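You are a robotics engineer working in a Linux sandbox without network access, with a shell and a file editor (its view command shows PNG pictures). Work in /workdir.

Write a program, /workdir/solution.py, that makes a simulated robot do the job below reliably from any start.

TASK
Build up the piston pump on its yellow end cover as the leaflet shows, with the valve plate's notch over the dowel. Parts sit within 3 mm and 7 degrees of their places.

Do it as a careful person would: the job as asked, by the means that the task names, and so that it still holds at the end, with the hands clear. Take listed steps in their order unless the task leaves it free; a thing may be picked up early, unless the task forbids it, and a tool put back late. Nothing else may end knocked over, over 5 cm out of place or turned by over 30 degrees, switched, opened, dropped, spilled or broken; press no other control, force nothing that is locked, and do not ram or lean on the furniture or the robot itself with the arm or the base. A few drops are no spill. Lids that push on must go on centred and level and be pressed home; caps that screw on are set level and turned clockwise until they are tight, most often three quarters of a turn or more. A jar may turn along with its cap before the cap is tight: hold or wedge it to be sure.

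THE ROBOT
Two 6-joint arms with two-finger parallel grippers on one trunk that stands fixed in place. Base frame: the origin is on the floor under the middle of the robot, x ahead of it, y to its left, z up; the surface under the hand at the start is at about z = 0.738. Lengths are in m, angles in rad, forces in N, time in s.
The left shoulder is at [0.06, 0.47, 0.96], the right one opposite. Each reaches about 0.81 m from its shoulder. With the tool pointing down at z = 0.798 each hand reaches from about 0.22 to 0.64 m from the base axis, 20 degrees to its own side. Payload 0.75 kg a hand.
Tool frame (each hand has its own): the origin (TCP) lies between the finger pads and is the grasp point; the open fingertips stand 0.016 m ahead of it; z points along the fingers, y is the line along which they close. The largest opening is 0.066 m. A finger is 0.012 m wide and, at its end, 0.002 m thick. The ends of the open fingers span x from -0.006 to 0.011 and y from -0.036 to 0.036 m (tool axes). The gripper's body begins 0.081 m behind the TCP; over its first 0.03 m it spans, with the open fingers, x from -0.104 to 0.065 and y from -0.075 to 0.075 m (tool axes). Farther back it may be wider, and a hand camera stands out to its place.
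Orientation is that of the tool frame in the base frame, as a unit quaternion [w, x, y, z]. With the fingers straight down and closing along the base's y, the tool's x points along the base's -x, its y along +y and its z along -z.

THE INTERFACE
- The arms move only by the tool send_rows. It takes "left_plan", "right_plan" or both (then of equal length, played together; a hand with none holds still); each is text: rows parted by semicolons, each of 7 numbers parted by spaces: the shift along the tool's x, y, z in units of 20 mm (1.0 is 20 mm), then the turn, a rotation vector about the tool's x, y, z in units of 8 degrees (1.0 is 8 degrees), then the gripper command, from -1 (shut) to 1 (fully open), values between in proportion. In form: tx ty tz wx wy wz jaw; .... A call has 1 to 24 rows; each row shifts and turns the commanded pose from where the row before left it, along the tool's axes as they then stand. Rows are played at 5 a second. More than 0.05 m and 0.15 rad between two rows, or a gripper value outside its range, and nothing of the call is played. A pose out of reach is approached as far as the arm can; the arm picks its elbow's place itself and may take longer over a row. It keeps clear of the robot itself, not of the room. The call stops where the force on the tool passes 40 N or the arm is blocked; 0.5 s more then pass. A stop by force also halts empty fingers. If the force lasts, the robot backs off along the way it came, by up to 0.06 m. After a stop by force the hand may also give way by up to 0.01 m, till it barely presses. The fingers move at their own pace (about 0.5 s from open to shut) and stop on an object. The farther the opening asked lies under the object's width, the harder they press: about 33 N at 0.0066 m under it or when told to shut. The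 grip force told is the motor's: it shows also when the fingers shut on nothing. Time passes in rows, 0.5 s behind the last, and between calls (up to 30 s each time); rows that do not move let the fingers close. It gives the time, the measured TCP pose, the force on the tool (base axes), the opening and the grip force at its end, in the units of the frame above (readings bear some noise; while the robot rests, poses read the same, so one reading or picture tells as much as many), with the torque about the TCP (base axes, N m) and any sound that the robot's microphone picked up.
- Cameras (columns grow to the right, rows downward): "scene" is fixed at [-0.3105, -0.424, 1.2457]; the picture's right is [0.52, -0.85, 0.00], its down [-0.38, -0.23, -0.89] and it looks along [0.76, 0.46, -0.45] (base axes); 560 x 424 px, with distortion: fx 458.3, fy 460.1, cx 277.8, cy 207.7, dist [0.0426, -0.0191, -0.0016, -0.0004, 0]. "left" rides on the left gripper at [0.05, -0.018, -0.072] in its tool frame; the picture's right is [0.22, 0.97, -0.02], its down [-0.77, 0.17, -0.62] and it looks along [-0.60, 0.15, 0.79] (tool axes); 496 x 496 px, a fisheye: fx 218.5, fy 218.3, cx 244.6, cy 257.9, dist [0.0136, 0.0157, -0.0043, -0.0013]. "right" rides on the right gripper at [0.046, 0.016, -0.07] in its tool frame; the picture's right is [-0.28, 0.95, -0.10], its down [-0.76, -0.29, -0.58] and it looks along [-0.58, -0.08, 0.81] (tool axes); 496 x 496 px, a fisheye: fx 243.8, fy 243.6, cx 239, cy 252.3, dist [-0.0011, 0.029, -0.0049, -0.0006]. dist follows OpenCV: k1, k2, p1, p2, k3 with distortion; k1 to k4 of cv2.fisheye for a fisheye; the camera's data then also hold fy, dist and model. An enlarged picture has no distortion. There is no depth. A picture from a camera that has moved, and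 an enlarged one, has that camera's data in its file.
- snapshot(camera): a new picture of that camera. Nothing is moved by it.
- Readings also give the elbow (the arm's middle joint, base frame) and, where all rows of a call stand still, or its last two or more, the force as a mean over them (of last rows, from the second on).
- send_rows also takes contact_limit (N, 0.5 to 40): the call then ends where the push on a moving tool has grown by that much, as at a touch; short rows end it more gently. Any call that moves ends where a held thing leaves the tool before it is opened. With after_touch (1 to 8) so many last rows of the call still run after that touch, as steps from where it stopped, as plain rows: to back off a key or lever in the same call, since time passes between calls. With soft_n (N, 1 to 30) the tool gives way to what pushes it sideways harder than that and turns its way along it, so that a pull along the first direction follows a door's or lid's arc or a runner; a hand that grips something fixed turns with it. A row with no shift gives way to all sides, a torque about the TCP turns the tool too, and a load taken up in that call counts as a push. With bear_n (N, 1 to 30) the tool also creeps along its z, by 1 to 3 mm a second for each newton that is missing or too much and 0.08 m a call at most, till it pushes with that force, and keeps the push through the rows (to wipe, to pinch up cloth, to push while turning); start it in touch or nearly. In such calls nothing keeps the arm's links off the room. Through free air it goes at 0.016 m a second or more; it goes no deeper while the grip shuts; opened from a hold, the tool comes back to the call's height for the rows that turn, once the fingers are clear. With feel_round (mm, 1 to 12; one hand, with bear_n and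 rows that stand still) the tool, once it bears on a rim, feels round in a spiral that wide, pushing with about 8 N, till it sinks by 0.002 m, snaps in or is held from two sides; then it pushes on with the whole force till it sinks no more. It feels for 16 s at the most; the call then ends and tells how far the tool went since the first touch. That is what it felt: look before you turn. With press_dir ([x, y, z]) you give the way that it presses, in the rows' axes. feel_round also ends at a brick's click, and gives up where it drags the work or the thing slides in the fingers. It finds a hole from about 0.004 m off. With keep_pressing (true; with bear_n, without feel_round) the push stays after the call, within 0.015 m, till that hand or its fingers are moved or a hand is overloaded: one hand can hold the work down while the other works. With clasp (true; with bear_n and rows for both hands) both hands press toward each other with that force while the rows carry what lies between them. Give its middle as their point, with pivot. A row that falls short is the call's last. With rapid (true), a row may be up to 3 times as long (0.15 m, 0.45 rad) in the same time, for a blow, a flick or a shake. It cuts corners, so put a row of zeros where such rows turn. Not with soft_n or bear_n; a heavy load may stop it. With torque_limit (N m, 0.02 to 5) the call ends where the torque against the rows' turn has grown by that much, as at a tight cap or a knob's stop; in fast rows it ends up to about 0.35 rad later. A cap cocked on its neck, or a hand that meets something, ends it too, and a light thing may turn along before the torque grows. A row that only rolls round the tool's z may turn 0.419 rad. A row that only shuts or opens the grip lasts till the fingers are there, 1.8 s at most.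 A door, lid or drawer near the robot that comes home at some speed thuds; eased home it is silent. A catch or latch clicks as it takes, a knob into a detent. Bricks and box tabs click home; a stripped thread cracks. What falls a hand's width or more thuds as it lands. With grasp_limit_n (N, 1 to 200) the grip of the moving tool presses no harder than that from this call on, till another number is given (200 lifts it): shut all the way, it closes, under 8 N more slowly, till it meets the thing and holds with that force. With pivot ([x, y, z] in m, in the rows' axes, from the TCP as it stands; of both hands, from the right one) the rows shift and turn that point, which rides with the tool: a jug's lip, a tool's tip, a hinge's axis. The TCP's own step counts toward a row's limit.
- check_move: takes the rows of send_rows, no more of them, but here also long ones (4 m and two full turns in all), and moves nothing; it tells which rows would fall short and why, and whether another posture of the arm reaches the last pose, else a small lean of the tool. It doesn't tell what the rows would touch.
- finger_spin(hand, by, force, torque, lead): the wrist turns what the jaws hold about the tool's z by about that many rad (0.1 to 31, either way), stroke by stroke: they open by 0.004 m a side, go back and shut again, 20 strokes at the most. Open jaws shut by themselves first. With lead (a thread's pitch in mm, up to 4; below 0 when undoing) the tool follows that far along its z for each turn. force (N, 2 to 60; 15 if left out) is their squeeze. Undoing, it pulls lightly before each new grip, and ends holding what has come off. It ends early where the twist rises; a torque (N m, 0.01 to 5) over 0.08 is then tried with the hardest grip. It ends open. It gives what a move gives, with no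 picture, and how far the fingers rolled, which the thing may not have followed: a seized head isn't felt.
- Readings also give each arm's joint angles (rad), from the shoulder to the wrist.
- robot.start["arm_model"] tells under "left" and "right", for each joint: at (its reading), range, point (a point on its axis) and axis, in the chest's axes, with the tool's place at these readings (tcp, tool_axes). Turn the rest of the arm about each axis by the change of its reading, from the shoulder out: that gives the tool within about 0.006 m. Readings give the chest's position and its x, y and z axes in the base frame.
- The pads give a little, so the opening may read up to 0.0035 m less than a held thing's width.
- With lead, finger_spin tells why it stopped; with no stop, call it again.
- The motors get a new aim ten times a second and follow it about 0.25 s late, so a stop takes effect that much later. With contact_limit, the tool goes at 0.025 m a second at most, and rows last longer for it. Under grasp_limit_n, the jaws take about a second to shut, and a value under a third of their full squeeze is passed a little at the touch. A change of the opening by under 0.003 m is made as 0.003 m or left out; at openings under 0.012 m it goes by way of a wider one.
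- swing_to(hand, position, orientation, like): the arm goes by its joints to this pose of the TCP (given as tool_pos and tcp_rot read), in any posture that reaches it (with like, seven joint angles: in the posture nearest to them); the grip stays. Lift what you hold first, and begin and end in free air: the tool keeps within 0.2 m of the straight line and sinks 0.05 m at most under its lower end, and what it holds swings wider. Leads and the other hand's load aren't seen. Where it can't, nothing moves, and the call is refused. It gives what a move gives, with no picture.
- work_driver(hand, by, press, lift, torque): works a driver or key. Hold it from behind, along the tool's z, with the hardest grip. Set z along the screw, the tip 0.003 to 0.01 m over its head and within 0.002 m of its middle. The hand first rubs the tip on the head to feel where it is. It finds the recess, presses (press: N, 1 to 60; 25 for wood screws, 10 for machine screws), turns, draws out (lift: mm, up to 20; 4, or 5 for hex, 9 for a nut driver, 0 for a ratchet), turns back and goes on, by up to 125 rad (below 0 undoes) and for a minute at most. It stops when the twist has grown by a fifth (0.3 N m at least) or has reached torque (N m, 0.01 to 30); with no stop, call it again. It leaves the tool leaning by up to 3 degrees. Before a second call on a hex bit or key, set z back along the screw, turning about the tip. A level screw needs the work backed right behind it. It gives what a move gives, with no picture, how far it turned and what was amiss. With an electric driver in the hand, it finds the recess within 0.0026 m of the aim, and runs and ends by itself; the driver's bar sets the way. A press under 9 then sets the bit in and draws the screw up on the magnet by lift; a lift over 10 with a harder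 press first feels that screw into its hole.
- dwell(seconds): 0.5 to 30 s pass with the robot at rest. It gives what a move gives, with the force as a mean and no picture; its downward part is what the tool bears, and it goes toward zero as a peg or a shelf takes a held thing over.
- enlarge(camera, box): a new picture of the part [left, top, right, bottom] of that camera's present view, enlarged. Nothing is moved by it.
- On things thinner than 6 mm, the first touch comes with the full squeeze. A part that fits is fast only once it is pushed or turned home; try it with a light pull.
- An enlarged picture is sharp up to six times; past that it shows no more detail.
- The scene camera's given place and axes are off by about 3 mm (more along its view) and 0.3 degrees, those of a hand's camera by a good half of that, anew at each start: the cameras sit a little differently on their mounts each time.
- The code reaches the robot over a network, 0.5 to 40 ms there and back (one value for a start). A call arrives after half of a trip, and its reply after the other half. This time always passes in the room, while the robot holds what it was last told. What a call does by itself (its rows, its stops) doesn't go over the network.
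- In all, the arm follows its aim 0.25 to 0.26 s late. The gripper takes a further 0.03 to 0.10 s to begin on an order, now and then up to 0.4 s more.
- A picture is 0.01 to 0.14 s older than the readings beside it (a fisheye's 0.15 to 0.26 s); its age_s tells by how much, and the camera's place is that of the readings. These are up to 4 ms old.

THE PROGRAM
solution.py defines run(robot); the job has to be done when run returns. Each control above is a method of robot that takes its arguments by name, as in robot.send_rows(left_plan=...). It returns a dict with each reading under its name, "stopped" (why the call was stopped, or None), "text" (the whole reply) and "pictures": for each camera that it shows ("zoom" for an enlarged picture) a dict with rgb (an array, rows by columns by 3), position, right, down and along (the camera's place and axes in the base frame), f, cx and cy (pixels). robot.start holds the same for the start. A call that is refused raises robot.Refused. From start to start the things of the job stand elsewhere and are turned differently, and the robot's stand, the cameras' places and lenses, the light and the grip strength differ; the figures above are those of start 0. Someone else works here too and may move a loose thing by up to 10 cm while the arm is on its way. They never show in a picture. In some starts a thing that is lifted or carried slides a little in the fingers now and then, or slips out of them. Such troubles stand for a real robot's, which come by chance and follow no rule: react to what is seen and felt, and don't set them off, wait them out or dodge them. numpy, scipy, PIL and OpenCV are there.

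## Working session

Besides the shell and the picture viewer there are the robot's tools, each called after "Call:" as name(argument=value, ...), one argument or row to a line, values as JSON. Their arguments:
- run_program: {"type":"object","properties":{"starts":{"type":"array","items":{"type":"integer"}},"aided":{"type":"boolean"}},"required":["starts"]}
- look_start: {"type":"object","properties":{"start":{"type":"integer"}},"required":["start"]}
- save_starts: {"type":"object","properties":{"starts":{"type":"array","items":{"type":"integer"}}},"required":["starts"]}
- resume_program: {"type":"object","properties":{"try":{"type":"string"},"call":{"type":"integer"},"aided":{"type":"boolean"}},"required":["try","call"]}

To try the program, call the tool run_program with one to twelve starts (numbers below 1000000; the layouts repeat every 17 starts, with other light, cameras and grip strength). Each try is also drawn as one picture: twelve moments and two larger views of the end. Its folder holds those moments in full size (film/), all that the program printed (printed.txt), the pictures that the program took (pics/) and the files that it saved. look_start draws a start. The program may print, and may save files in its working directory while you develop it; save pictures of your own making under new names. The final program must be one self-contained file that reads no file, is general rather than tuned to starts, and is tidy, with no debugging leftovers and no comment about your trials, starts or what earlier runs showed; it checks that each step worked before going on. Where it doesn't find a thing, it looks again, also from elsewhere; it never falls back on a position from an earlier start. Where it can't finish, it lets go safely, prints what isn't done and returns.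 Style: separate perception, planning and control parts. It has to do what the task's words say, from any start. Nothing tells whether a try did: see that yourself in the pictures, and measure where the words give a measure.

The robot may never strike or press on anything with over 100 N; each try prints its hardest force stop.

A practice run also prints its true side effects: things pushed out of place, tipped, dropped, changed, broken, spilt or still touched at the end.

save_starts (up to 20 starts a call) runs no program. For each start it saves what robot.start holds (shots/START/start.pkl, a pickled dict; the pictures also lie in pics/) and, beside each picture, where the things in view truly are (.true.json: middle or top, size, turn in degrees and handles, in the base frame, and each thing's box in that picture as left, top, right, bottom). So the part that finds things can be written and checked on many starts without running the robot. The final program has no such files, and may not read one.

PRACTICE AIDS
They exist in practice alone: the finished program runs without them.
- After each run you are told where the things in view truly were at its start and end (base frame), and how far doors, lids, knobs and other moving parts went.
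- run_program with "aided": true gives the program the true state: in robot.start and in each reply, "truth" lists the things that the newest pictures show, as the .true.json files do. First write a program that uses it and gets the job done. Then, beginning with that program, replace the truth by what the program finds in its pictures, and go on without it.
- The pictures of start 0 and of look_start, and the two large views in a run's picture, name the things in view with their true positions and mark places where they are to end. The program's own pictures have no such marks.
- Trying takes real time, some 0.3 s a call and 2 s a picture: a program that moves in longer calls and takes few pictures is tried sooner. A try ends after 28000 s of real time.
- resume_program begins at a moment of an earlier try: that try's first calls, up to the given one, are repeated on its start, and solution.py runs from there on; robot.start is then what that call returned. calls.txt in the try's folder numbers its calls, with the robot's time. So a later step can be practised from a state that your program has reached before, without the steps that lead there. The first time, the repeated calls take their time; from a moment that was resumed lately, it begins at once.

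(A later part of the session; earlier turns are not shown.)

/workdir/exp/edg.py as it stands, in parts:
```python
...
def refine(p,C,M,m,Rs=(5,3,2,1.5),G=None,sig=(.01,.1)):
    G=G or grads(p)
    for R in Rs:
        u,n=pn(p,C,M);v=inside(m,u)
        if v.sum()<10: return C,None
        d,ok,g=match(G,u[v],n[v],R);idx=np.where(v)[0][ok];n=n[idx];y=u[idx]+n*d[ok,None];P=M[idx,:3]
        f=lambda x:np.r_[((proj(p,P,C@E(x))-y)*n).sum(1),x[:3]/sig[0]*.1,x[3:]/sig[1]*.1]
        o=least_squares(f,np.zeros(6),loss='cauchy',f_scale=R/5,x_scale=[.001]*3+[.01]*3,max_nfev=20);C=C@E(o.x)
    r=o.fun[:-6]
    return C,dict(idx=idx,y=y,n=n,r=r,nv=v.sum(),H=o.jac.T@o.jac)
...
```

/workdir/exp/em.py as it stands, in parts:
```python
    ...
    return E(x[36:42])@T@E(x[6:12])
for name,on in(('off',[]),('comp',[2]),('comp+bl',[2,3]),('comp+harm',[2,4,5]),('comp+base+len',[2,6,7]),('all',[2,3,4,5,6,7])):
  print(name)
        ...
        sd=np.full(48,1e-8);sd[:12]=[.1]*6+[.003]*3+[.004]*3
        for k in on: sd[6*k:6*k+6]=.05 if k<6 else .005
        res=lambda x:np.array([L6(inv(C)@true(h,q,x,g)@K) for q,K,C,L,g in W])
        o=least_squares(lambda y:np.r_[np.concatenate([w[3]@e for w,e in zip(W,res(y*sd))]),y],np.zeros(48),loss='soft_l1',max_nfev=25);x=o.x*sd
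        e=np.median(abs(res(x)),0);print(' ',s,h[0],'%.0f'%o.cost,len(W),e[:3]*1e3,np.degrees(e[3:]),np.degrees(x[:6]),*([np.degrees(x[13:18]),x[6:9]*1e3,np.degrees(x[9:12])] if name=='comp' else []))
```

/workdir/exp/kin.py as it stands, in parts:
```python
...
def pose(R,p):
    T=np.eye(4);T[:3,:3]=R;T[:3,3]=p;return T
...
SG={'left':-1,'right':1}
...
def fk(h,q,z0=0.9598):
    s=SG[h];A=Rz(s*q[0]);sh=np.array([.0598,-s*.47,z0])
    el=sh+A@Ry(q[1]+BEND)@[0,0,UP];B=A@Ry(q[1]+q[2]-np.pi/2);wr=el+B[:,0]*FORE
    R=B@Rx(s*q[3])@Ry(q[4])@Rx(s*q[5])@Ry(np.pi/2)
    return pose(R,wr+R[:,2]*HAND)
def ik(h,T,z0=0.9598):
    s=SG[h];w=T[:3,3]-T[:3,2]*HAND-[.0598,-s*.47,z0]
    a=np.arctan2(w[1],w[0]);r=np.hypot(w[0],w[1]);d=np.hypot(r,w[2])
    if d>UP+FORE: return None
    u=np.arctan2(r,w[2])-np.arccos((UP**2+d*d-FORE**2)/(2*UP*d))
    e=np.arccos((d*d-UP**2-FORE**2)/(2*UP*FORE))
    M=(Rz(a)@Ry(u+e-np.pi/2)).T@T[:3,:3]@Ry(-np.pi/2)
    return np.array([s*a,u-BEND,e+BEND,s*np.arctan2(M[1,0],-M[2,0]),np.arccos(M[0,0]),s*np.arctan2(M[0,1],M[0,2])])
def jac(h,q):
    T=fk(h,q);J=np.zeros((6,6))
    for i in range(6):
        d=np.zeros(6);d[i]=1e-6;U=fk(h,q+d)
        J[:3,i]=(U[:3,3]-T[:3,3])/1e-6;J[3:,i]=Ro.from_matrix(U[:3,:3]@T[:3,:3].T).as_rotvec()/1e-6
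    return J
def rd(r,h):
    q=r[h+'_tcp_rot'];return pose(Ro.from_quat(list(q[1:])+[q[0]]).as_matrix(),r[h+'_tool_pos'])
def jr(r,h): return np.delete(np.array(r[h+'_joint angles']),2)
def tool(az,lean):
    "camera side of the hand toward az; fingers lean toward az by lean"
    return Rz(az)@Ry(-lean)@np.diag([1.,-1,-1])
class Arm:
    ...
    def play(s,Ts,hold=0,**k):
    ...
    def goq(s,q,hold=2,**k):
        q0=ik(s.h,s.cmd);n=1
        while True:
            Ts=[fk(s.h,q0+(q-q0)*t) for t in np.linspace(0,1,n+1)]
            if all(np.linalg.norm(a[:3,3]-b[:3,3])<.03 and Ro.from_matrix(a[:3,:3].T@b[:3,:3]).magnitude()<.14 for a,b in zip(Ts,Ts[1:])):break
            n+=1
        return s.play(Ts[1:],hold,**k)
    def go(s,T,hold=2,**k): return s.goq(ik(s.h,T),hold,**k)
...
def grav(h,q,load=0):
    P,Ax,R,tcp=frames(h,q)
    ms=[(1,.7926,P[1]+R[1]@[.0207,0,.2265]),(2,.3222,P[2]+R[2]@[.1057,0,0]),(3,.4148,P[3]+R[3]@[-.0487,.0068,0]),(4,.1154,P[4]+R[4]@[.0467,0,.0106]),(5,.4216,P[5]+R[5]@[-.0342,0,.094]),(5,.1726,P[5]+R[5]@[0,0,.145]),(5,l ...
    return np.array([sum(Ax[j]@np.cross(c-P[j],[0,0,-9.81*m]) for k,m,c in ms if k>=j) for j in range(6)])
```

```bash
cd /workdir/exp; python3 - <<'E'
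s=open('em.py').read()
s=s.replace("for name,on in(('off',[]),('comp',[2]),('comp+bl',[2,3]),('comp+harm',[2,4,5]),('comp+base+len',[2,6,7]),('all',[2,3,4,5,6,7])):","for name,on in(('bt',[36,37,38]),('base',range(36,42)),('len',range(42,48)),('bt+comp',[36,37,38,13,14,15,16,17])):")
s=s.replace("for k in on: sd[6*k:6*k+6]=.05 if k<6 else .005","for k in on: sd[k]=.02")
s=s.replace("loss='soft_l1'","loss='cauchy'").replace("*([np.degrees(x[13:18]),x[6:9]*1e3,np.degrees(x[9:12])] if name=='comp' else [])","x[list(on)]*1e3")
open('em2.py','w').write(s)
E
time OMP_NUM_THREADS=1 python3 em2.py
```

```text
bt
  0 l 91 28 [ 0.90  0.33  0.44] [ 0.11  0.17  0.06] [ 1.01  0.18 -0.06 -3.53 -1.08 -3.24] [-3.73 -2.46 -0.66]
  0 r 61 20 [ 0.27  0.49  0.69] [ 0.14  0.11  0.06] [ 0.51 -0.20 -0.01 -1.46  1.61 -0.29] [ 3.75  0.10 -1.28]
  4 l 108 28 [ 0.67  0.47  0.50] [ 0.15  0.14  0.06] [-0.16  0.05  0.16  0.01  0.17  0.52] [ 1.14 -0.17  0.92]
  4 r 37 20 [ 0.46  0.39  0.25] [ 0.07  0.11  0.03] [ 1.03  0.07 -0.60 -3.05 -1.97 -1.75] [-10.88  1.71 -1.67]
  13 l 97 28 [ 0.61  0.42  0.42] [ 0.17  0.11  0.06] [ 0.52 -0.08  0.16 -1.79 -0.45 -0.20] [-0.26 -1.07 -0.70]
  13 r 52 20 [ 0.49  0.57  0.50] [ 0.12  0.15  0.06] [ 0.81  0.04  0.15 -2.84 -0.60  1.65] [-1.01  1.52 -0.13]
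base
  0 l 83 28 [ 0.50  0.41  0.46] [ 0.11  0.16  0.07] [ 0.97  0.05  0.05 -3.47 -1.07 -3.17] [-0.77 -0.99 -3.85  2.48 -3.58 -0.35]
  0 r 47 20 [ 0.34  0.44  0.69] [ 0.10  0.07  0.04] [ 0.46 -0.16 -0.14 -1.52  1.46 -0.48] [-2.68  2.81  1.35  1.87  8.16 -0.76]
  4 l 94 28 [ 0.51  0.49  0.40] [ 0.09  0.08  0.06] [-0.33  0.26  0.13  0.09  0.15  0.49] [ 5.57  0.79 -0.81  1.46 -6.34 -2.17]
  4 r 26 20 [ 0.36  0.23  0.23] [ 0.07  0.10  0.03] [ 1.19  0.12 -0.68 -3.33 -2.12 -1.66] [-13.48  4.07 -0.39  2.37  5.26 -3.43]
  13 l 92 28 [ 0.38  0.39  0.34] [ 0.17  0.09  0.08] [ 0.39 -0.00  0.22 -1.71 -0.46 -0.22] [ 3.50 -0.74 -2.09  0.39 -5.53 -1.93]
  13 r 52 20 [ 0.51  0.62  0.47] [ 0.14  0.17  0.05] [ 0.77  0.15  0.16 -2.86 -0.61  1.68] [ 0.61  2.32  0.15  0.95 -2.31  0.95]
len
  0 l 113 28 [ 0.84  1.15  0.73] [ 0.12  0.16  0.06] [ 0.97  0.90 -0.89 -3.48 -1.11 -3.27] [-4.36 -2.11 -0.32 -1.15 -2.11 -1.98]
  0 r 82 20 [ 0.92  1.12  0.88] [ 0.17  0.15  0.07] [ 0.31 -0.14 -0.35 -1.10  1.88 -0.64] [ 0.26 -0.82 -0.02  2.67 -0.82  0.16]
  4 l 108 28 [ 0.55  0.47  0.52] [ 0.14  0.12  0.06] [-0.32 -0.39  0.45  0.04  0.18  0.40] [ 1.95 -0.77  0.32  0.04 -0.77 -0.07]
  4 r 68 20 [ 1.12  0.88  0.45] [ 0.05  0.10  0.03] [ 1.46 -1.43  1.35 -3.23 -2.26 -1.36] [ 6.59  0.33  0.67 -2.08  0.33 -2.24]
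  13 l 100 28 [ 0.65  0.53  0.39] [ 0.17  0.12  0.07] [ 0.46  0.35 -0.28 -1.80 -0.48 -0.24] [-2.13 -0.88  0.85  0.18 -0.88 -0.41]
  13 r 53 20 [ 0.45  0.65  0.54] [ 0.13  0.14  0.05] [ 0.82  0.12 -0.03 -2.81 -0.56  1.68] [-0.64  1.03  1.05  0.09  1.03 -0.81]
bt+comp
  0 l 86 28 [ 0.64  0.29  0.54] [ 0.13  0.15  0.07] [ 0.97 -0.31  0.12 -3.62 -1.21 -3.20] [-3.62 -3.04 -1.64  0.50  0.27 -3.32  7.18  1.19]
  0 r 58 20 [ 0.32  0.92  0.73] [ 0.16  0.12  0.04] [ 0.47  0.57 -0.86 -1.34  1.52 -0.44] [ 3.70  0.63  2.04 -0.71  3.33 13.94 -2.86  0.40]
  4 l 104 28 [ 0.65  0.59  0.57] [ 0.13  0.12  0.07] [-0.16 -0.03  0.41 -0.02  0.17  0.57] [ 1.72  0.16  1.28  0.16 -1.01  9.12 14.02 -0.28]
  4 r 31 20 [ 0.40  0.20  0.23] [ 0.06  0.11  0.03] [ 1.04  0.38 -0.96 -3.24 -2.03 -1.61] [-10.48  1.57 -2.22 -0.37  1.56  1.78 -7.00  0.12]
  13 l 95 28 [ 0.48  0.26  0.41] [ 0.12  0.11  0.07] [ 0.52 -0.44  0.23 -1.77 -0.54 -0.20] [-0.47 -1.44 -0.60  0.36  0.74  4.72 -0.56  0.63]
  13 r 47 20 [ 0.32  0.66  0.54] [ 0.13  0.12  0.03] [ 0.90 -0.75  0.72 -2.71 -0.55  1.78] [-0.08  1.99 -0.36  1.00 -1.10 14.29 -0.20 -0.00]
real	1m19.581s
user	1m18.018s
sys	0m0.049s
```

```bash
cd /workdir/exp; cat > fr.py <<'E'
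from kin import *
np.set_printoptions(precision=1,formatter={'float':lambda v:'%5.1f'%v})
for s in(0,4,13):
  L=pickle.load(open(f'../runs/004_start{s}/log.pkl','rb'))
  for h in SG:
    A=[];B=[];G=[];qp=ik(h,rd(L[0][1],h));Dd=[]
    for e in L:
        if e[0]=='move' and e[1]==h:
            qc=ik(h,e[2]);q=ik(h,rd(e[3],h));r=e[3];tau=jac(h,q).T@np.r_[r[h+'_mean force'],r[h+'_ft_torque']]
            if s==0 and h=='left' and len(A)<16: print((qc-qp)*10,(qc-q)*1e3,tau*10,grav(h,q)[1:5])
            A.append(qc-q);B.append(tau);G.append(grav(h,q));Dd.append(np.sign(qc-qp)*(abs(qc-qp)>.05));qp=qc
    A,B,G,Dd=map(np.array,(A,B,G,Dd))
    print(s,h)
    for j in range(6):
        X=np.c_[A[:,j],G[:,j],np.ones(len(A))];c=np.linalg.lstsq(X,B[:,j])[0]
        k=Dd[:,j]!=0;Y=np.c_[Dd[:,j],Dd[:,j]*abs(G[:,j]),G[:,j],np.ones(len(A))][k];d=np.linalg.lstsq(Y,A[k,j]*1e3)[0]
        if s!=13: print('   tau',c,'%.2f'%(X@c-B[:,j]).std(),' lag',d,'%.2f'%(Y@d-A[k,j]*1e3).std())
E
python3 fr.py
```

```text
[ -7.9  -3.0   3.9   4.5  -3.7  13.4] [  2.4 -10.7   2.5 -17.5  -4.6  15.0] [ -1.5  -1.3 -17.3   2.3  -9.8  -0.7] [  3.5   3.5  -0.2   0.1]
[  9.4  10.6 -11.7  -1.4  -1.5   5.4] [ -2.8  -0.9   7.9  12.5 -14.9 -10.3] [  5.1  10.8  26.9  -1.4  24.0  -0.6] [  9.0   3.7  -0.1   0.2]
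[  0.1   0.8   2.3   0.7  -3.3  -0.8] [  3.2  -0.1  20.2  13.9 -13.4 -13.0] [ -0.0 -15.5 -11.9   1.4  -4.3   0.2] [  9.0   3.6  -0.1   0.2]
[ -0.1   2.3  -5.1  -0.8   4.8  -0.8] [ -5.5 -18.0  36.9   7.7 -24.1 -15.2] [  7.0   9.6  18.5   1.1  21.0   0.4] [  9.6   3.6  -0.1   0.1]
[ -0.4  -3.7   4.7   2.6  -3.2  -1.3] [ -4.0 -30.1  16.4  11.2  -9.3  -7.1] [ -8.5  -0.0 -21.9   0.9 -20.4   0.1] [  8.8   3.7  -0.2   0.2]
[ -2.7  -7.2  11.6   0.5  -3.3  -1.2] [ -6.2  -8.5   6.4  -1.0  -5.7  -4.7] [ -0.4   1.7 -16.2   1.9  -7.6   0.1] [  4.7   3.1  -0.1   0.2]
[  0.1   2.6   1.2   8.1  -2.6  -8.1] [  2.0   6.2  11.2  -3.8   1.5  -2.9] [ -2.9  -9.1  -8.8   1.2  -0.7   0.3] [  5.3   2.3  -0.1  -0.1]
[  0.8   1.3  -4.2 -12.9   5.8   6.8] [  4.4   4.2  -2.1  -3.4  -5.7   1.3] [ -2.1   3.0  17.9  -1.6  10.2  -0.3] [  6.3   2.7   0.1  -0.0]
[ -1.6  -3.9   3.8   9.2  -3.2  -4.1] [ -5.3  -7.0   8.6   8.7  -7.5 -12.4] [ -2.8   1.8 -15.9   2.8  -6.6   0.1] [  4.6   3.0  -0.2   0.0]
[  2.5   1.3  -2.5  -4.9   0.3   6.1] [  3.6   8.4  -7.6   8.5  -0.3  -6.0] [  1.7   3.3  19.1  -2.3   8.8  -0.2] [  5.5   3.2  -0.1   0.2]
[  0.1   2.3   1.1   5.9  -2.8  -5.9] [  4.9   6.0   6.7   0.9   2.4  -0.4] [ -3.2 -11.5 -11.3   1.6  -1.7   0.4] [  6.0   2.5  -0.1   0.0]
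[  0.7   1.6  -4.6 -10.3   6.6   4.1] [  6.6   1.8   0.8   3.0  -6.9  -1.9] [ -1.0   5.2  21.3  -1.1  12.8  -0.2] [  7.1   2.9   0.1  -0.0]
[ -1.4  -3.9   4.3   8.7  -4.1  -3.3] [ -8.0 -17.4  17.6  22.6  -5.0 -19.1] [ -3.0   4.1 -15.2   1.6  -8.8  -0.6] [  5.5   3.1  -0.2   0.1]
[ -3.3  -2.2   2.1  -3.5  -0.2   4.1] [ -7.6 -12.8   9.6 -12.9  -4.2   8.9] [ -2.3   3.8 -12.9   1.2  -7.1  -0.2] [  4.2   3.1  -0.1   0.1]
[  0.1   2.8   1.2   9.4  -2.5  -9.5] [  2.7  10.1  13.6  27.7  -6.5 -34.9] [ -4.3  -8.7  -8.9   1.5  -0.5   0.5] [  4.8   2.2  -0.1  -0.1]
[  0.9   1.2  -4.0 -14.5   5.3   8.5] [  5.3   7.7  -7.7 -10.7   1.5   6.1] [ -2.0   3.8  19.1  -2.0  10.1  -0.7] [  5.8   2.6   0.1  -0.0]
0 left
   tau [  4.7   0.0  -0.1] 0.38  lag [  4.5   0.0   0.0   0.5] 3.52
   tau [-18.1   0.0  -0.2] 0.67  lag [ 12.4  -0.0  -4.7  22.1] 4.30
   tau [ -9.2   0.0  -0.3] 1.69  lag [ 40.4 -11.8  16.1 -42.2] 10.58
   tau [ -0.6  -1.4  -0.0] 0.10  lag [  8.2 -17.0  25.2   0.7] 11.83
   tau [-84.8  -4.2  -0.2] 1.06  lag [ -1.2  -6.8 -45.8  -5.1] 6.35
   tau [ -1.3  -7.2  -0.0] 0.03  lag [  5.9 1418.9 -3719.1  -5.4] 9.06
0 right
   tau [ 39.0   0.0  -0.1] 0.21  lag [  1.4   0.0   0.0   2.1] 3.74
   tau [ -1.4   0.1  -0.2] 0.51  lag [  3.9   1.6  -2.0   8.3] 3.61
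   tau [-124.9  -1.2   3.3] 0.96  lag [  9.0  -0.4  -4.1   6.6] 5.44
   tau [  0.6  -0.8  -0.1] 0.18  lag [ -5.7  62.4  39.7  -9.8] 13.39
   tau [-32.7  -4.8   0.6] 0.73  lag [  2.7   3.6   9.2  -0.6] 3.85
   tau [ -1.5   0.2   0.0] 0.04  lag [ 11.1 -6645.8 -5173.3   7.2] 10.52
4 left
   tau [  6.8   0.0  -0.2] 0.18  lag [  3.6   0.0   0.0  -1.2] 3.86
   tau [-28.5  -0.0  -0.1] 0.47  lag [ 11.2   0.0  -4.1  18.9] 4.55
   tau [  1.6  -0.1  -0.0] 1.33  lag [ 24.4  -7.7   5.5 -12.6] 10.37
   tau [ -0.9  -1.0  -0.0] 0.08  lag [ -1.2  47.9  19.3  -3.1] 9.49
   tau [-39.2  -2.3   0.0] 0.82  lag [ -2.8  33.4  12.3  -4.4] 6.68
   tau [ -1.1  -9.5  -0.0] 0.04  lag [  2.9 4025.3 -4791.5  -1.4] 4.62
4 right
   tau [ 13.4   0.0  -0.1] 0.31  lag [  2.9   0.0   0.0   3.1] 4.35
   tau [ -7.6   0.1  -0.2] 0.60  lag [  3.9   1.2  -2.3   8.3] 3.27
   tau [-103.0  -0.2   0.6] 1.29  lag [ 22.5  -5.0   2.1  -9.3] 7.55
   tau [  0.4  -0.9  -0.1] 0.18  lag [ -6.4  50.1  27.4 -11.9] 10.21
   tau [-10.0  -6.3   0.8] 0.86  lag [  0.6  -1.3 -24.0   0.0] 5.68
   tau [ -2.0   6.0   0.0] 0.05  lag [  1.5 2915.5 -5311.8   8.5] 9.82
13 left
13 right
```

```bash
cd /workdir; cat >> exp/kin.py <<'E'
def qfit(r,h):
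    q=jr(r,h);T=rd(r,h);z0=r['chest position'][2];F=fk(h,q,z0);J=jac(h,q)
    e=np.r_[T[:3,3]-F[:3,3],Ro.from_matrix(T[:3,:3]@F[:3,:3].T).as_rotvec()];w=np.r_[[1/5e-5]*3,[1/6e-4]*3]
    return q+np.linalg.lstsq(np.vstack([J*w[:,None],np.eye(6)/6e-4]),np.r_[e*w,np.zeros(6)],rcond=None)[0]
E
cat > exp/e2.py <<'E'
def run(robot):
    log=[('start',robot.start)]
    try: body(robot,log)
    finally: pickle.dump(log,open('log.pkl','wb'))
def body(robot,log):
    rng=np.random.default_rng(0)
    for h,P,lean in(('left',[.48,-.03,.92],.72),('right',[.42,-.2,.93],.62)):
        a=Arm(robot,h,log);s=SG[h]
        if h=='left': o=Arm(robot,'right',log);o.go(pose(tool(.9,.5),[.42,-.42,1.05]))
        else: a=o
        az=np.arctan2(P[1]+s*.47,P[0]-.06);q=ik(h,pose(tool(az+s*.3,lean),P))
        def tag(t): log[-1]+=(t,)
        a.goq(q);tag('loop')
        for i in range(3):
            a.goq(q+[-.2,-.3,.2,.2,-.2,-.3]);tag('loopB');a.goq(q);tag('loop')
        c=q.copy()
        for sg,n in((-1,22),(1,26),(-1,20)):
            for i in range(n):
                c=c+sg*np.array([1.2,2,2,1.5,1.5,1.5])*1e-3;a.play([fk(h,c)]);tag('hyst')
        for mode in range(3):
            for i in range(8):
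                c=q+rng.normal(size=6)*.012;d=np.array([8,16,12,6,6,6])*1e-3
                am=np.linspace(1.5,.5,12 if mode<2 else 22)*(-1)**np.arange(12 if mode<2 else 22)
                if mode==1: am=np.repeat(am[:11],2)
                a.play([fk(h,c+k*d) for k in am]+[fk(h,c)]);tag('dith%d'%mode)
        a.go(pose(tool(s*.9,.5),[.42,-s*.42,1.05]))
E
cat exp/kin.py exp/e2.py > solution.py
```

```text
(no output)
```

Call:
run_program(
  starts=[0,4],
)

```text
start 0: the program crashed; ended at 71 s after 77 calls; force stops 0; side effects: none; picture: runs/005_start0/film.png
truly, at the start (base frame, m): valve plate middle [0.4, 0.194, 0.759], turned 22.0 degrees; cylinder barrel middle [0.671, 0.183, 0.759], turned -27.0 degrees; barrel spring middle [0.501, 0.265, 0.752], turned 157.0 degrees; ball guide middle [0.595, 0.38, 0.745], turned 25.0 degrees; retainer plate middle [0.38, 0.108, 0.758], turned 76.0 degrees; drive shaft middle [0.417, -0.388, 0.806], turned -79.0 degrees; thrust plate middle [0.421, 0.279, 0.76], turned -1.0 degrees; pump piston middle [0.282, -0.06, 0.765], turned -112.0 degrees; pump piston middle [0.252, -0.28, 0.765], turned -88.0 degrees; pump piston middle [0.362, -0.353, 0.769], turned -48.0 degrees; pump piston middle [0.263, -0.355, 0.765], turned -37.0 degrees; pump piston middle [0.536, -0.181, 0.765], turned -76.0 degrees; pump piston middle [0.397, -0.164, 0.765], turned -95.0 degrees; pump piston middle [0.411, -0.347, 0.769], turned 35.0 degrees; parts board middle [0.447, 0.183, 0.748], turned -104.0 degrees; pump end cover middle [0.456, -0.071, 0.757], turned -120.0 degrees
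truly, at the end (base frame, m): valve plate middle [0.4, 0.194, 0.759], turned 22.0 degrees; cylinder barrel middle [0.671, 0.183, 0.759], turned -27.0 degrees; barrel spring middle [0.501, 0.265, 0.752], turned 157.0 degrees; ball guide middle [0.595, 0.38, 0.745], turned 25.0 degrees; retainer plate middle [0.38, 0.108, 0.758], turned 76.0 degrees; drive shaft middle [0.417, -0.388, 0.806], turned -79.0 degrees; thrust plate middle [0.421, 0.279, 0.76], turned -1.0 degrees; pump piston middle [0.282, -0.06, 0.765], turned -112.0 degrees; pump piston middle [0.252, -0.28, 0.765], turned -88.0 degrees; pump piston middle [0.362, -0.353, 0.769], turned -48.0 degrees; pump piston middle [0.263, -0.355, 0.765], turned -37.0 degrees; pump piston middle [0.536, -0.181, 0.765], turned -76.0 degrees; pump piston middle [0.397, -0.164, 0.765], turned -95.0 degrees; pump piston middle [0.411, -0.347, 0.769], turned 35.0 degrees; pump end cover middle [0.456, -0.071, 0.757], turned -120.0 degrees; parts board middle [0.447, 0.183, 0.748], turned -104.0 degrees
Traceback (most recent call last):
  File "solution.py", line 93, in run
    try: body(robot,log)
         ~~~~^^^^^^^^^^^
  File "solution.py", line 115, in body
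    a.play([fk(h,c+k*d) for k in am]+[fk(h,c)]);tag('dith%d'%mode)
    ~~~~~~^^^^^^^^^^^^^^^^^^^^^^^^^^^^^^^^^^^^^
  File "solution.py", line 48, in play
    s.last=s.r.send_rows(**{s.h+'_plan':';'.join(' '.join('%.6f'%v for v in r) for r in rows[i:i+24])},**k)
           ~~~~~~~~~~~~~^^^^^^^^^^^^^^^^^^^^^^^^^^^^^^^^^^^^^^^^^^^^^^^^^^^^^^^^^^^^^^^^^^^^^^^^^^^^^^^^^^^
Refused: row 1 steps farther than a row can; nothing moved

start 4: the program crashed; ended at 73 s after 77 calls; force stops 0; side effects: none; picture: runs/005_start4/film.png
truly, at the start (base frame, m): valve plate middle [0.404, 0.115, 0.767], turned -147.0 degrees; cylinder barrel middle [0.519, 0.116, 0.776], turned 91.0 degrees; barrel spring middle [0.494, 0.43, 0.751], turned -161.0 degrees; ball guide middle [0.611, 0.325, 0.753], turned 29.0 degrees; retainer plate middle [0.404, 0.203, 0.766], turned -68.0 degrees; drive shaft middle [0.48, -0.335, 0.814], turned -79.0 degrees; thrust plate middle [0.402, 0.291, 0.768], turned -44.0 degrees; pump piston middle [0.329, -0.239, 0.773], turned 6.0 degrees; pump piston middle [0.377, -0.277, 0.773], turned -3.0 degrees; pump piston middle [0.355, -0.322, 0.773], turned -56.0 degrees; pump piston middle [0.382, -0.413, 0.773], turned 29.0 degrees; pump piston middle [0.439, -0.137, 0.773], turned -90.0 degrees; pump piston middle [0.56, -0.236, 0.773], turned 149.0 degrees; pump piston middle [0.48, -0.293, 0.777], turned 160.0 degrees; piston block middle [0.456, -0.271, 0.76], turned -91.0 degrees; pump end cover middle [0.484, -0.02, 0.765], turned -73.0 degrees
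truly, at the end (base frame, m): valve plate middle [0.404, 0.115, 0.767], turned -147.0 degrees; cylinder barrel middle [0.519, 0.116, 0.776], turned 91.0 degrees; barrel spring middle [0.494, 0.43, 0.751], turned -161.0 degrees; ball guide middle [0.611, 0.325, 0.753], turned 29.0 degrees; retainer plate middle [0.404, 0.203, 0.766], turned -68.0 degrees; drive shaft middle [0.48, -0.335, 0.814], turned -79.0 degrees; thrust plate middle [0.402, 0.291, 0.768], turned -44.0 degrees; pump piston middle [0.329, -0.239, 0.773], turned 6.0 degrees; pump piston middle [0.377, -0.277, 0.773], turned -3.0 degrees; pump piston middle [0.355, -0.322, 0.773], turned -56.0 degrees; pump piston middle [0.382, -0.413, 0.773], turned 29.0 degrees; pump piston middle [0.439, -0.137, 0.773], turned -90.0 degrees; pump piston middle [0.56, -0.236, 0.773], turned 149.0 degrees; pump piston middle [0.48, -0.293, 0.777], turned 160.0 degrees; pump end cover middle [0.484, -0.02, 0.765], turned -73.0 degrees; leaflet middle [0.754, -0.023, 0.878], turned -76.0 degrees
Traceback (most recent call last):
  File "solution.py", line 93, in run
    try: body(robot,log)
         ~~~~^^^^^^^^^^^
  File "solution.py", line 115, in body
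    a.play([fk(h,c+k*d) for k in am]+[fk(h,c)]);tag('dith%d'%mode)
    ~~~~~~^^^^^^^^^^^^^^^^^^^^^^^^^^^^^^^^^^^^^
  File "solution.py", line 48, in play
    s.last=s.r.send_rows(**{s.h+'_plan':';'.join(' '.join('%.6f'%v for v in r) for r in rows[i:i+24])},**k)
           ~~~~~~~~~~~~~^^^^^^^^^^^^^^^^^^^^^^^^^^^^^^^^^^^^^^^^^^^^^^^^^^^^^^^^^^^^^^^^^^^^^^^^^^^^^^^^^^^
Refused: row 1 steps farther than a row can; nothing moved
```

```bash
cd /workdir/exp; cat > fr2.py <<'E'
from kin import *
import cv2
np.set_printoptions(precision=1,formatter={'float':lambda v:'%5.1f'%v})
rows=[]
for s in(0,4):
  L=pickle.load(open(f'../runs/005_start{s}/log.pkl','rb'))
  for h in SG:
    g=lambda t:np.array([(ik(h,e[2]),qfit(e[3],h)) for e in L if e[0]=='move' and e[1]==h and len(e)>4 and e[4]==t])*1e3
    print(s,h)
    for t in('loop','loopB'):
        a=g(t);print(t,*(a[:,0]-a[:,1]))
    for t in('dith0','dith1','dith2'):
        a=g(t);print(t,(a[:,0]-a[:,1]).mean(0),(a[:,0]-a[:,1]).std(0))
    a=g('hyst');ims=[]
    for j in range(6):
        im=np.full((250,250,3),255,np.uint8);im[::40]=220;im[:,::40]=220
        P=np.c_[(a[:,0,j]-a[:,0,j].mean())*4+125,125-(a[:,1,j]-a[:,1,j].mean())*4].astype(int)
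        cv2.polylines(im,[P],False,(200,150,150))
        for p in P: cv2.circle(im,tuple(map(int,p)),2,(0,0,0),-1)
        im[0]=0;im[:,0]=0;ims.append(im)
    rows.append(np.hstack(ims))
cv2.imwrite('../v/a.png',np.vstack(rows))
E
python3 fr2.py
```

```text
0 left
loop [  6.2   3.0  -7.1  10.6  -5.1   2.5] [  0.3   0.1  -6.8   6.9   6.1  -4.1] [  2.6   6.5 -11.7   7.6   1.3  -4.1] [  2.5   4.1   3.4   9.4 -14.6  -3.6]
loopB [ -4.4 -31.0  25.8  18.5 -14.0 -19.5] [ -2.2 -21.9  13.8  -3.9 -15.6   1.7] [ -1.6 -27.5  14.2  -6.0  -8.4   4.9]Traceback (most recent call last):
  File "/workdir/exp/fr2.py", line 13, in <module>
    a=g(t);print(t,(a[:,0]-a[:,1]).mean(0),(a[:,0]-a[:,1]).std(0))
                    ~^^^^^
IndexError: too many indices for array: array is 1-dimensional, but 2 were indexed
```

View /workdir/v/a.png

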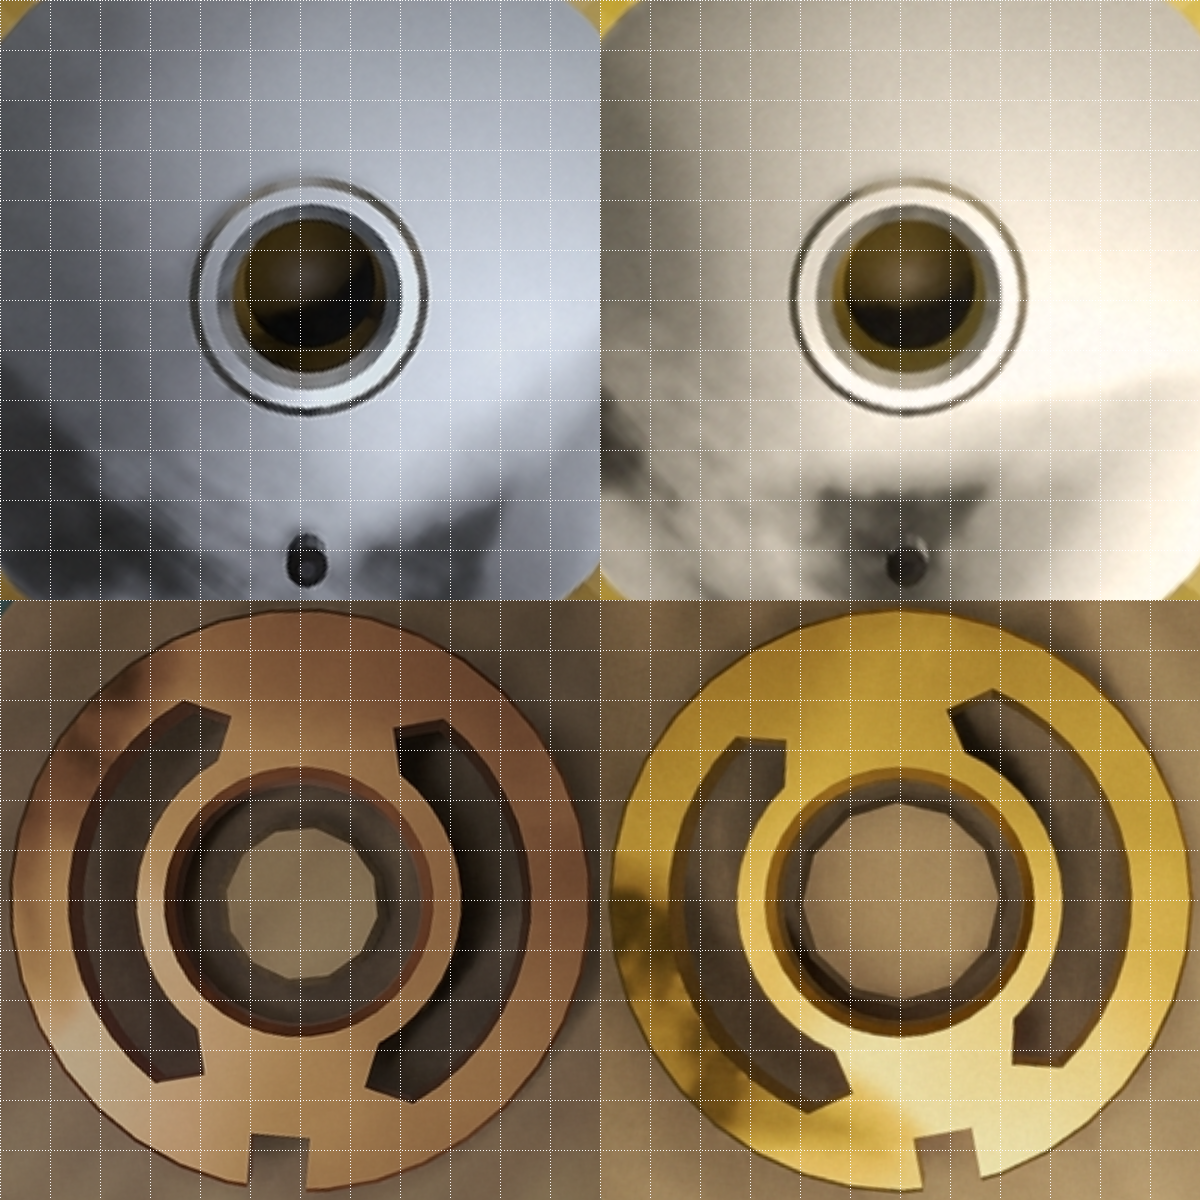

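```bash
cd /workdir/exp; rm ../v/a.png; sed -e "s/for h in SG:/for h in ['left']:/; s/for t in('dith0','dith1','dith2'):/for t in ():/" fr2.py > fr3.py; cat >> fr3.py <<'E'
for c,q in a[:68:3]: print(c-a[0,0],q-a[0,0])
E
python3 fr3.py
```

```text
0 left
loop [  6.2   3.0  -7.1  10.6  -5.1   2.5] [  0.3   0.1  -6.8   6.9   6.1  -4.1] [  2.6   6.5 -11.7   7.6   1.3  -4.1] [  2.5   4.1   3.4   9.4 -14.6  -3.6]
loopB [ -4.4 -31.0  25.8  18.5 -14.0 -19.5] [ -2.2 -21.9  13.8  -3.9 -15.6   1.7] [ -1.6 -27.5  14.2  -6.0  -8.4   4.9]
4 left
loop [  4.2  -3.7   7.3  16.0 -10.7  -5.1] [  1.7   1.6   1.0   4.9  -9.0   3.4] [  5.3   4.2  -2.9   7.1  -5.6  -1.6] [  2.6   0.5   0.3   8.9  -6.0  -5.0]
loopB [ -2.0 -29.5  17.9   3.1 -10.7  -4.1] [ -5.6 -26.1  12.7  11.8  -5.7 -16.0] [  2.5 -20.9   3.9  -2.0  -6.4   4.8]
[  0.0   0.0   0.0   0.0   0.0   0.0] [ -1.6   1.5   0.1 -11.0   5.4   6.6]
[ -3.6  -6.0  -6.0  -4.5  -4.5  -4.5] [ -1.4   1.5  -6.7 -18.0   0.8   1.8]
[ -7.2 -12.0 -12.0  -9.0  -9.0  -9.0] [ -4.7   1.2  -9.8 -13.8   1.2  -3.5]
[-10.8 -18.0 -18.0 -13.5 -13.5 -13.5] [ -7.3   0.8 -17.7 -26.9  -8.2  -6.2]
[-14.4 -24.0 -24.0 -18.0 -18.0 -18.0] [ -9.8   1.1 -27.8 -25.3 -15.7 -13.9]
[-18.0 -30.0 -30.0 -22.5 -22.5 -22.5] [-14.4   0.1 -33.8 -33.7 -11.5 -13.5]
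[-21.6 -36.0 -36.0 -27.0 -27.0 -27.0] [-17.9  -7.2 -36.4 -35.3 -18.6 -26.8]
[-25.2 -42.0 -42.0 -31.5 -31.5 -31.5] [-19.2 -12.5 -42.7 -40.6 -21.3 -26.6]
[-21.6 -36.0 -36.0 -27.0 -27.0 -27.0] [-19.3 -12.9 -42.4 -29.2 -24.5 -27.7]
[-18.0 -30.0 -30.0 -22.5 -22.5 -22.5] [-19.3 -13.2 -31.9 -31.2 -19.2 -25.8]
[-14.4 -24.0 -24.0 -18.0 -18.0 -18.0] [-18.9 -12.8 -32.4 -28.7 -10.3 -20.3]
[-10.8 -18.0 -18.0 -13.5 -13.5 -13.5] [-18.0 -12.6 -22.9 -20.5 -14.9 -13.2]
[ -7.2 -12.0 -12.0  -9.0  -9.0  -9.0] [-13.7 -12.2 -20.8 -23.1  -6.6  -4.8]
[ -3.6  -6.0  -6.0  -4.5  -4.5  -4.5] [-11.9  -7.7  -7.0  -6.0   0.8  -9.2]
[  0.0   0.0   0.0   0.0   0.0   0.0] [ -4.5  -2.9  -6.9 -16.3  -1.1   5.4]
[  3.6   6.0   6.0   4.5   4.5   4.5] [ -1.1   5.0  -4.3  -9.6   9.4   6.7]
[  4.8   8.0   8.0   6.0   6.0   6.0] [  0.2   7.6   3.8  -3.3  12.5  12.6]
[  1.2   2.0   2.0   1.5   1.5   1.5] [  0.1   8.5  -5.4  -9.4  14.9   8.1]
[ -2.4  -4.0  -4.0  -3.0  -3.0  -3.0] [  0.2   8.2  -8.5 -12.3   9.4   3.8]
[ -6.0 -10.0 -10.0  -7.5  -7.5  -7.5] [ -3.3   8.4 -12.4  -7.8  -0.2 -10.0]
[ -9.6 -16.0 -16.0 -12.0 -12.0 -12.0] [ -5.5   8.5 -19.8 -12.9  -7.3 -10.1]
[-13.2 -22.0 -22.0 -16.5 -16.5 -16.5] [ -8.4   6.8 -23.7 -26.5  -9.5 -10.2]
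[-16.8 -28.0 -28.0 -21.0 -21.0 -21.0] [-13.5   1.9 -27.3 -26.6 -17.4 -20.0]
```

View /workdir/v/a.png

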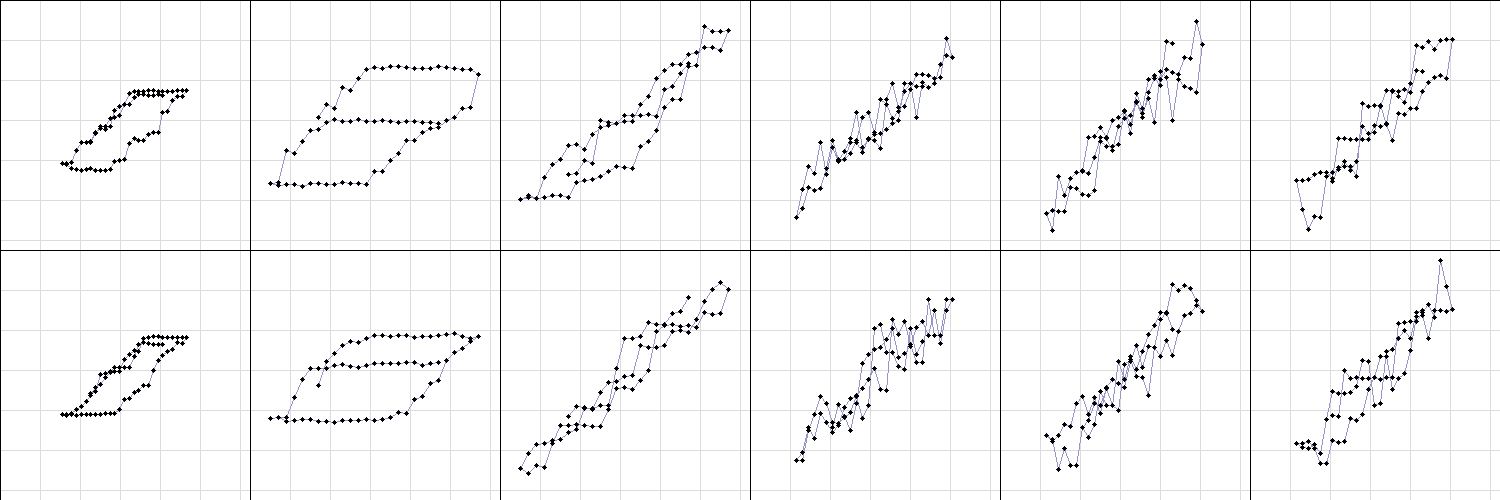

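```bash
cd /workdir/exp; cat > /tmp/b.py <<'E'
import sys; sys.path[:0]=['/workdir/exp']
from kin import *
np.set_printoptions(precision=1,formatter={'float':lambda v:'%5.1f'%v})
L=pickle.load(open(f'../runs/005_start4/log.pkl','rb'));h='left'
for e in [e for e in L if len(e)>4 and e[4]=='hyst'][14:36]:
    r=e[3];T=rd(r,h);print(r['time'],(T[:3,3]-e[2][:3,3])*1e3,Ro.from_matrix(T[:3,:3]@e[2][:3,:3].T).as_rotvec()*1e3,r['left_joint angles'],r['left_ft_force'],r['left_ft_torque'],r['right_joint angles'][3:])
print(r['text'])
E
python3 /tmp/b.py | grep -v ^right
```

```text
33.6 [ -1.6  -1.1 -17.4] [ 25.3  17.4  -4.1] [0.785, 0.702, 0.0, 1.101, 0.372, 0.639, 2.512] [4.5, -4.5, -1.9] [0.03, 0.08, -0.06] [1.895, 0.464, 1.182, 2.014]
34.3 [ -2.3  -0.2 -20.0] [ 30.4  24.5  -3.1] [0.782, 0.702, 0.0, 1.1, 0.37, 0.644, 2.512] [0.6, -0.9, -3.3] [-0.05, -0.01, -0.01] [1.895, 0.464, 1.182, 2.014]
35.0 [ -2.4  -0.4 -21.3] [ 30.5  25.6  -6.3] [0.78, 0.702, 0.0, 1.098, 0.372, 0.642, 2.505] [1.9, -1.5, -1.7] [0.12, 0.08, -0.03] [1.895, 0.464, 1.182, 2.014]
35.8 [ -2.2  -0.8 -20.9] [ 28.9  21.1  -7.7] [0.78, 0.698, 0.0, 1.098, 0.375, 0.637, 2.496] [2.1, -3.0, -3.0] [0.07, 0.06, -0.02] [1.895, 0.464, 1.182, 2.014]
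36.5 [ -2.5  -0.4 -20.2] [ 31.7  21.2  -7.0] [0.778, 0.695, 0.0, 1.098, 0.368, 0.637, 2.498] [1.5, -1.5, -2.8] [0.05, 0.04, -0.06] [1.895, 0.464, 1.182, 2.014]
37.2 [ -2.9  -0.8 -18.7] [ 28.1  23.3  -6.5] [0.778, 0.689, 0.0, 1.098, 0.372, 0.634, 2.498] [3.5, -3.3, -1.4] [0.07, 0.04, 0.0] [1.895, 0.464, 1.182, 2.014]
38.0 [ -3.0  -0.9 -20.1] [ 30.5  21.5  -6.9] [0.778, 0.689, 0.0, 1.096, 0.365, 0.634, 2.498] [1.2, 0.9, -2.5] [0.01, 0.09, -0.07] [1.895, 0.464, 1.182, 2.014]
38.7 [ -3.7  -1.4 -20.9] [ 31.3  25.2  -7.9] [0.778, 0.689, 0.0, 1.091, 0.363, 0.634, 2.499] [0.1, -0.2, -3.8] [-0.03, -0.07, 0.01] [1.895, 0.464, 1.182, 2.014]
39.5 [ -2.1  -1.3 -18.1] [ 28.1  17.8  -7.2] [0.778, 0.689, 0.0, 1.091, 0.363, 0.634, 2.499] [3.6, -4.3, -2.9] [0.09, 0.08, -0.08] [1.895, 0.464, 1.182, 2.014]
40.2 [ -0.7  -1.9 -14.6] [ 15.5  11.9  -1.8] [0.778, 0.689, 0.0, 1.093, 0.37, 0.627, 2.499] [6.7, -6.2, -0.2] [0.07, -0.02, 0.02] [1.895, 0.464, 1.182, 2.014]
40.9 [ -0.4  -1.6 -12.9] [ 16.0  11.9  -3.7] [0.778, 0.689, 0.0, 1.093, 0.375, 0.632, 2.498] [4.0, -3.3, -1.4] [-0.04, -0.05, 0.03] [1.895, 0.464, 1.182, 2.014]
41.6 [  0.2  -1.1 -12.6] [ 13.4   8.5  -4.4] [0.778, 0.689, 0.0, 1.098, 0.379, 0.627, 2.494] [6.5, -6.9, -0.2] [0.02, 0.07, -0.03] [1.895, 0.464, 1.182, 2.014]
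42.5 [  0.9   0.0 -12.2] [ 15.8   5.0  -4.5] [0.778, 0.689, 0.0, 1.103, 0.377, 0.627, 2.494] [4.7, -4.9, -1.3] [-0.01, -0.03, -0.05] [1.895, 0.464, 1.182, 2.014]
43.2 [  1.0   1.3 -11.0] [ 20.1   5.5  -2.9] [0.778, 0.689, 0.0, 1.103, 0.372, 0.637, 2.499] [0.6, 0.0, -1.7] [-0.02, -0.11, -0.02] [1.895, 0.464, 1.182, 2.014]
44.0 [  2.5   1.4  -8.4] [ 16.5  -2.6  -3.2] [0.778, 0.689, 0.0, 1.103, 0.372, 0.634, 2.499] [3.8, -2.8, 0.3] [0.06, 0.01, -0.06] [1.895, 0.464, 1.182, 2.014]
44.7 [  3.2   1.7  -6.3] [ 16.7  -4.8  -2.6] [0.778, 0.689, 0.0, 1.103, 0.374, 0.637, 2.499] [0.5, -0.9, -0.7] [0.05, -0.11, 0.0] [1.895, 0.464, 1.182, 2.014]
45.4 [  3.0   2.2  -5.1] [ 15.7  -0.8  -1.5] [0.778, 0.689, 0.0, 1.103, 0.375, 0.646, 2.505] [-0.8, 0.9, -1.1] [-0.03, -0.11, 0.0] [1.895, 0.464, 1.182, 2.014]
46.2 [  4.5   2.0  -2.3] [  8.7  -5.7  -0.6] [0.778, 0.689, 0.0, 1.103, 0.379, 0.642, 2.505] [3.0, -3.5, 1.7] [0.1, 0.03, -0.07] [1.895, 0.464, 1.182, 2.014]
46.9 [  4.9   2.6  -1.6] [  6.8  -6.5   0.9] [0.778, 0.689, 0.0, 1.107, 0.38, 0.642, 2.506] [1.0, 0.1, 0.5] [0.01, -0.1, -0.03] [1.895, 0.464, 1.182, 2.014]
47.8 [  5.0   2.9  -1.6] [  6.8  -4.7   7.8] [0.78, 0.689, 0.0, 1.112, 0.384, 0.641, 2.512] [0.5, -0.1, 0.7] [-0.05, -0.05, -0.03] [1.895, 0.464, 1.182, 2.014]
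48.6 [  2.9   2.6  -0.5] [  6.2   0.5   3.8] [0.782, 0.689, 0.0, 1.112, 0.386, 0.653, 2.515] [-5.1, 4.6, 0.3] [-0.04, -0.06, 0.02] [1.895, 0.464, 1.182, 2.014]
49.3 [  4.5   3.2   1.5] [  7.9  -2.6   5.0] [0.782, 0.689, 0.0, 1.112, 0.38, 0.653, 2.52] [-2.6, 3.5, -0.3] [-0.04, -0.06, 0.01] [1.895, 0.464, 1.182, 2.014]
time: 49.3
left_tool_pos: [0.4948, -0.0254, 0.9394]
left_tcp_rot: [0.185, 0.773, -0.518, 0.316]
left_ft_force: [-2.6, 3.5, -0.3]
left_ft_torque: [-0.04, -0.06, 0.01]
left_width: 0.066
left_grip_force: 0.0
left_joint angles: [0.782, 0.689, 0.0, 1.112, 0.38, 0.653, 2.52]
left_elbow: [0.2282, 0.3031, 1.154]
left joints allow a turn about the tool's z of: [5.585, -0.524]
chest position: [-0.0001, 0.0001, 0.9599]
chest axes: [[1.0, 0.0, 0.0], [0.0, 1.0, 0.0], [0.0, 0.0, 1.0]]
```

```bash
cd /workdir; cat > exp/e2.py <<'E'
def run(robot):
    log=[('start',robot.start)]
    try: body(robot,log)
    finally: pickle.dump(log,open('log.pkl','wb'))
def body(robot,log):
    rng=np.random.default_rng(0)
    for h,P,lean in(('left',[.48,-.03,.92],.72),('right',[.42,-.2,.93],.62)):
        a=Arm(robot,h,log);s=SG[h]
        if h=='left': o=Arm(robot,'right',log);o.go(pose(tool(.9,.5),[.42,-.42,1.05]))
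        else: a=o
        az=np.arctan2(P[1]+s*.47,P[0]-.06);q=ik(h,pose(tool(az+s*.3,lean),P))
        def tag(t): log[-1]+=(t,)
        a.goq(q);tag('loop')
        for i in range(4): log.append(('move',h,a.cmd,robot.dwell(seconds=.5),'dwell'))
        for i in range(5): a.play([],1);tag('zero')
        for i in range(14): a.play([pose(np.eye(3),[0,0,-.001])@a.cmd]);tag('down')
        for i in range(4): a.play([],1);tag('zero')
        for mode in range(3):
            for i in range(8):
                c=q+rng.normal(size=6)*.008;d=np.array([6,14,8,4,4,4])*1e-3
                a.goq(c,0)
                am=np.linspace(1.5,.5,12 if mode<2 else 22)*(-1)**np.arange(12 if mode<2 else 22)
                if mode==1: am=np.repeat(am[:11],2)
                a.play([fk(h,c+k*d) for k in am]+[fk(h,c)]);tag('dith%d'%mode)
        a.go(pose(tool(s*.9,.5),[.42,-s*.42,1.05]))
E
cat exp/kin.py exp/e2.py > solution.py
```

```text
(no output)
```

Call:
run_program(
  starts=[4],
)

```text
start 4: the program ran to its end; ended at 312 s after 155 calls; force stops 0; side effects: none; picture: runs/006_start4/film.png
truly, at the start (base frame, m): valve plate middle [0.404, 0.115, 0.767], turned -147.0 degrees; cylinder barrel middle [0.519, 0.116, 0.776], turned 91.0 degrees; barrel spring middle [0.494, 0.43, 0.751], turned -161.0 degrees; ball guide middle [0.611, 0.325, 0.753], turned 29.0 degrees; retainer plate middle [0.404, 0.203, 0.766], turned -68.0 degrees; drive shaft middle [0.48, -0.335, 0.814], turned -79.0 degrees; thrust plate middle [0.402, 0.291, 0.768], turned -44.0 degrees; pump piston middle [0.329, -0.239, 0.773], turned 6.0 degrees; pump piston middle [0.377, -0.277, 0.773], turned -3.0 degrees; pump piston middle [0.355, -0.322, 0.773], turned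 -56.0 degrees; pump piston middle [0.382, -0.413, 0.773], turned 29.0 degrees; pump piston middle [0.439, -0.137, 0.773], turned -90.0 degrees; pump piston middle [0.56, -0.236, 0.773], turned 149.0 degrees; pump piston middle [0.48, -0.293, 0.777], turned 160.0 degrees; piston block middle [0.456, -0.271, 0.76], turned -91.0 degrees; pump end cover middle [0.484, -0.02, 0.765], turned -73.0 degrees
truly, at the end (base frame, m): valve plate middle [0.404, 0.115, 0.767], turned -147.0 degrees; cylinder barrel middle [0.519, 0.116, 0.776], turned 91.0 degrees; barrel spring middle [0.494, 0.43, 0.751], turned -161.0 degrees; ball guide middle [0.611, 0.325, 0.753], turned 29.0 degrees; retainer plate middle [0.404, 0.203, 0.766], turned -68.0 degrees; drive shaft middle [0.48, -0.335, 0.814], turned -79.0 degrees; thrust plate middle [0.402, 0.291, 0.768], turned -44.0 degrees; pump piston middle [0.329, -0.239, 0.773], turned 6.0 degrees; pump piston middle [0.377, -0.277, 0.773], turned -3.0 degrees; pump piston middle [0.355, -0.322, 0.773], turned -56.0 degrees; pump piston middle [0.382, -0.413, 0.773], turned 29.0 degrees; pump piston middle [0.439, -0.137, 0.773], turned -90.0 degrees; pump piston middle [0.56, -0.236, 0.773], turned 149.0 degrees; pump piston middle [0.48, -0.293, 0.777], turned 160.0 degrees; piston block middle [0.456, -0.271, 0.76], turned -91.0 degrees; parts board middle [0.451, 0.204, 0.756], turned -89.0 degrees
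```

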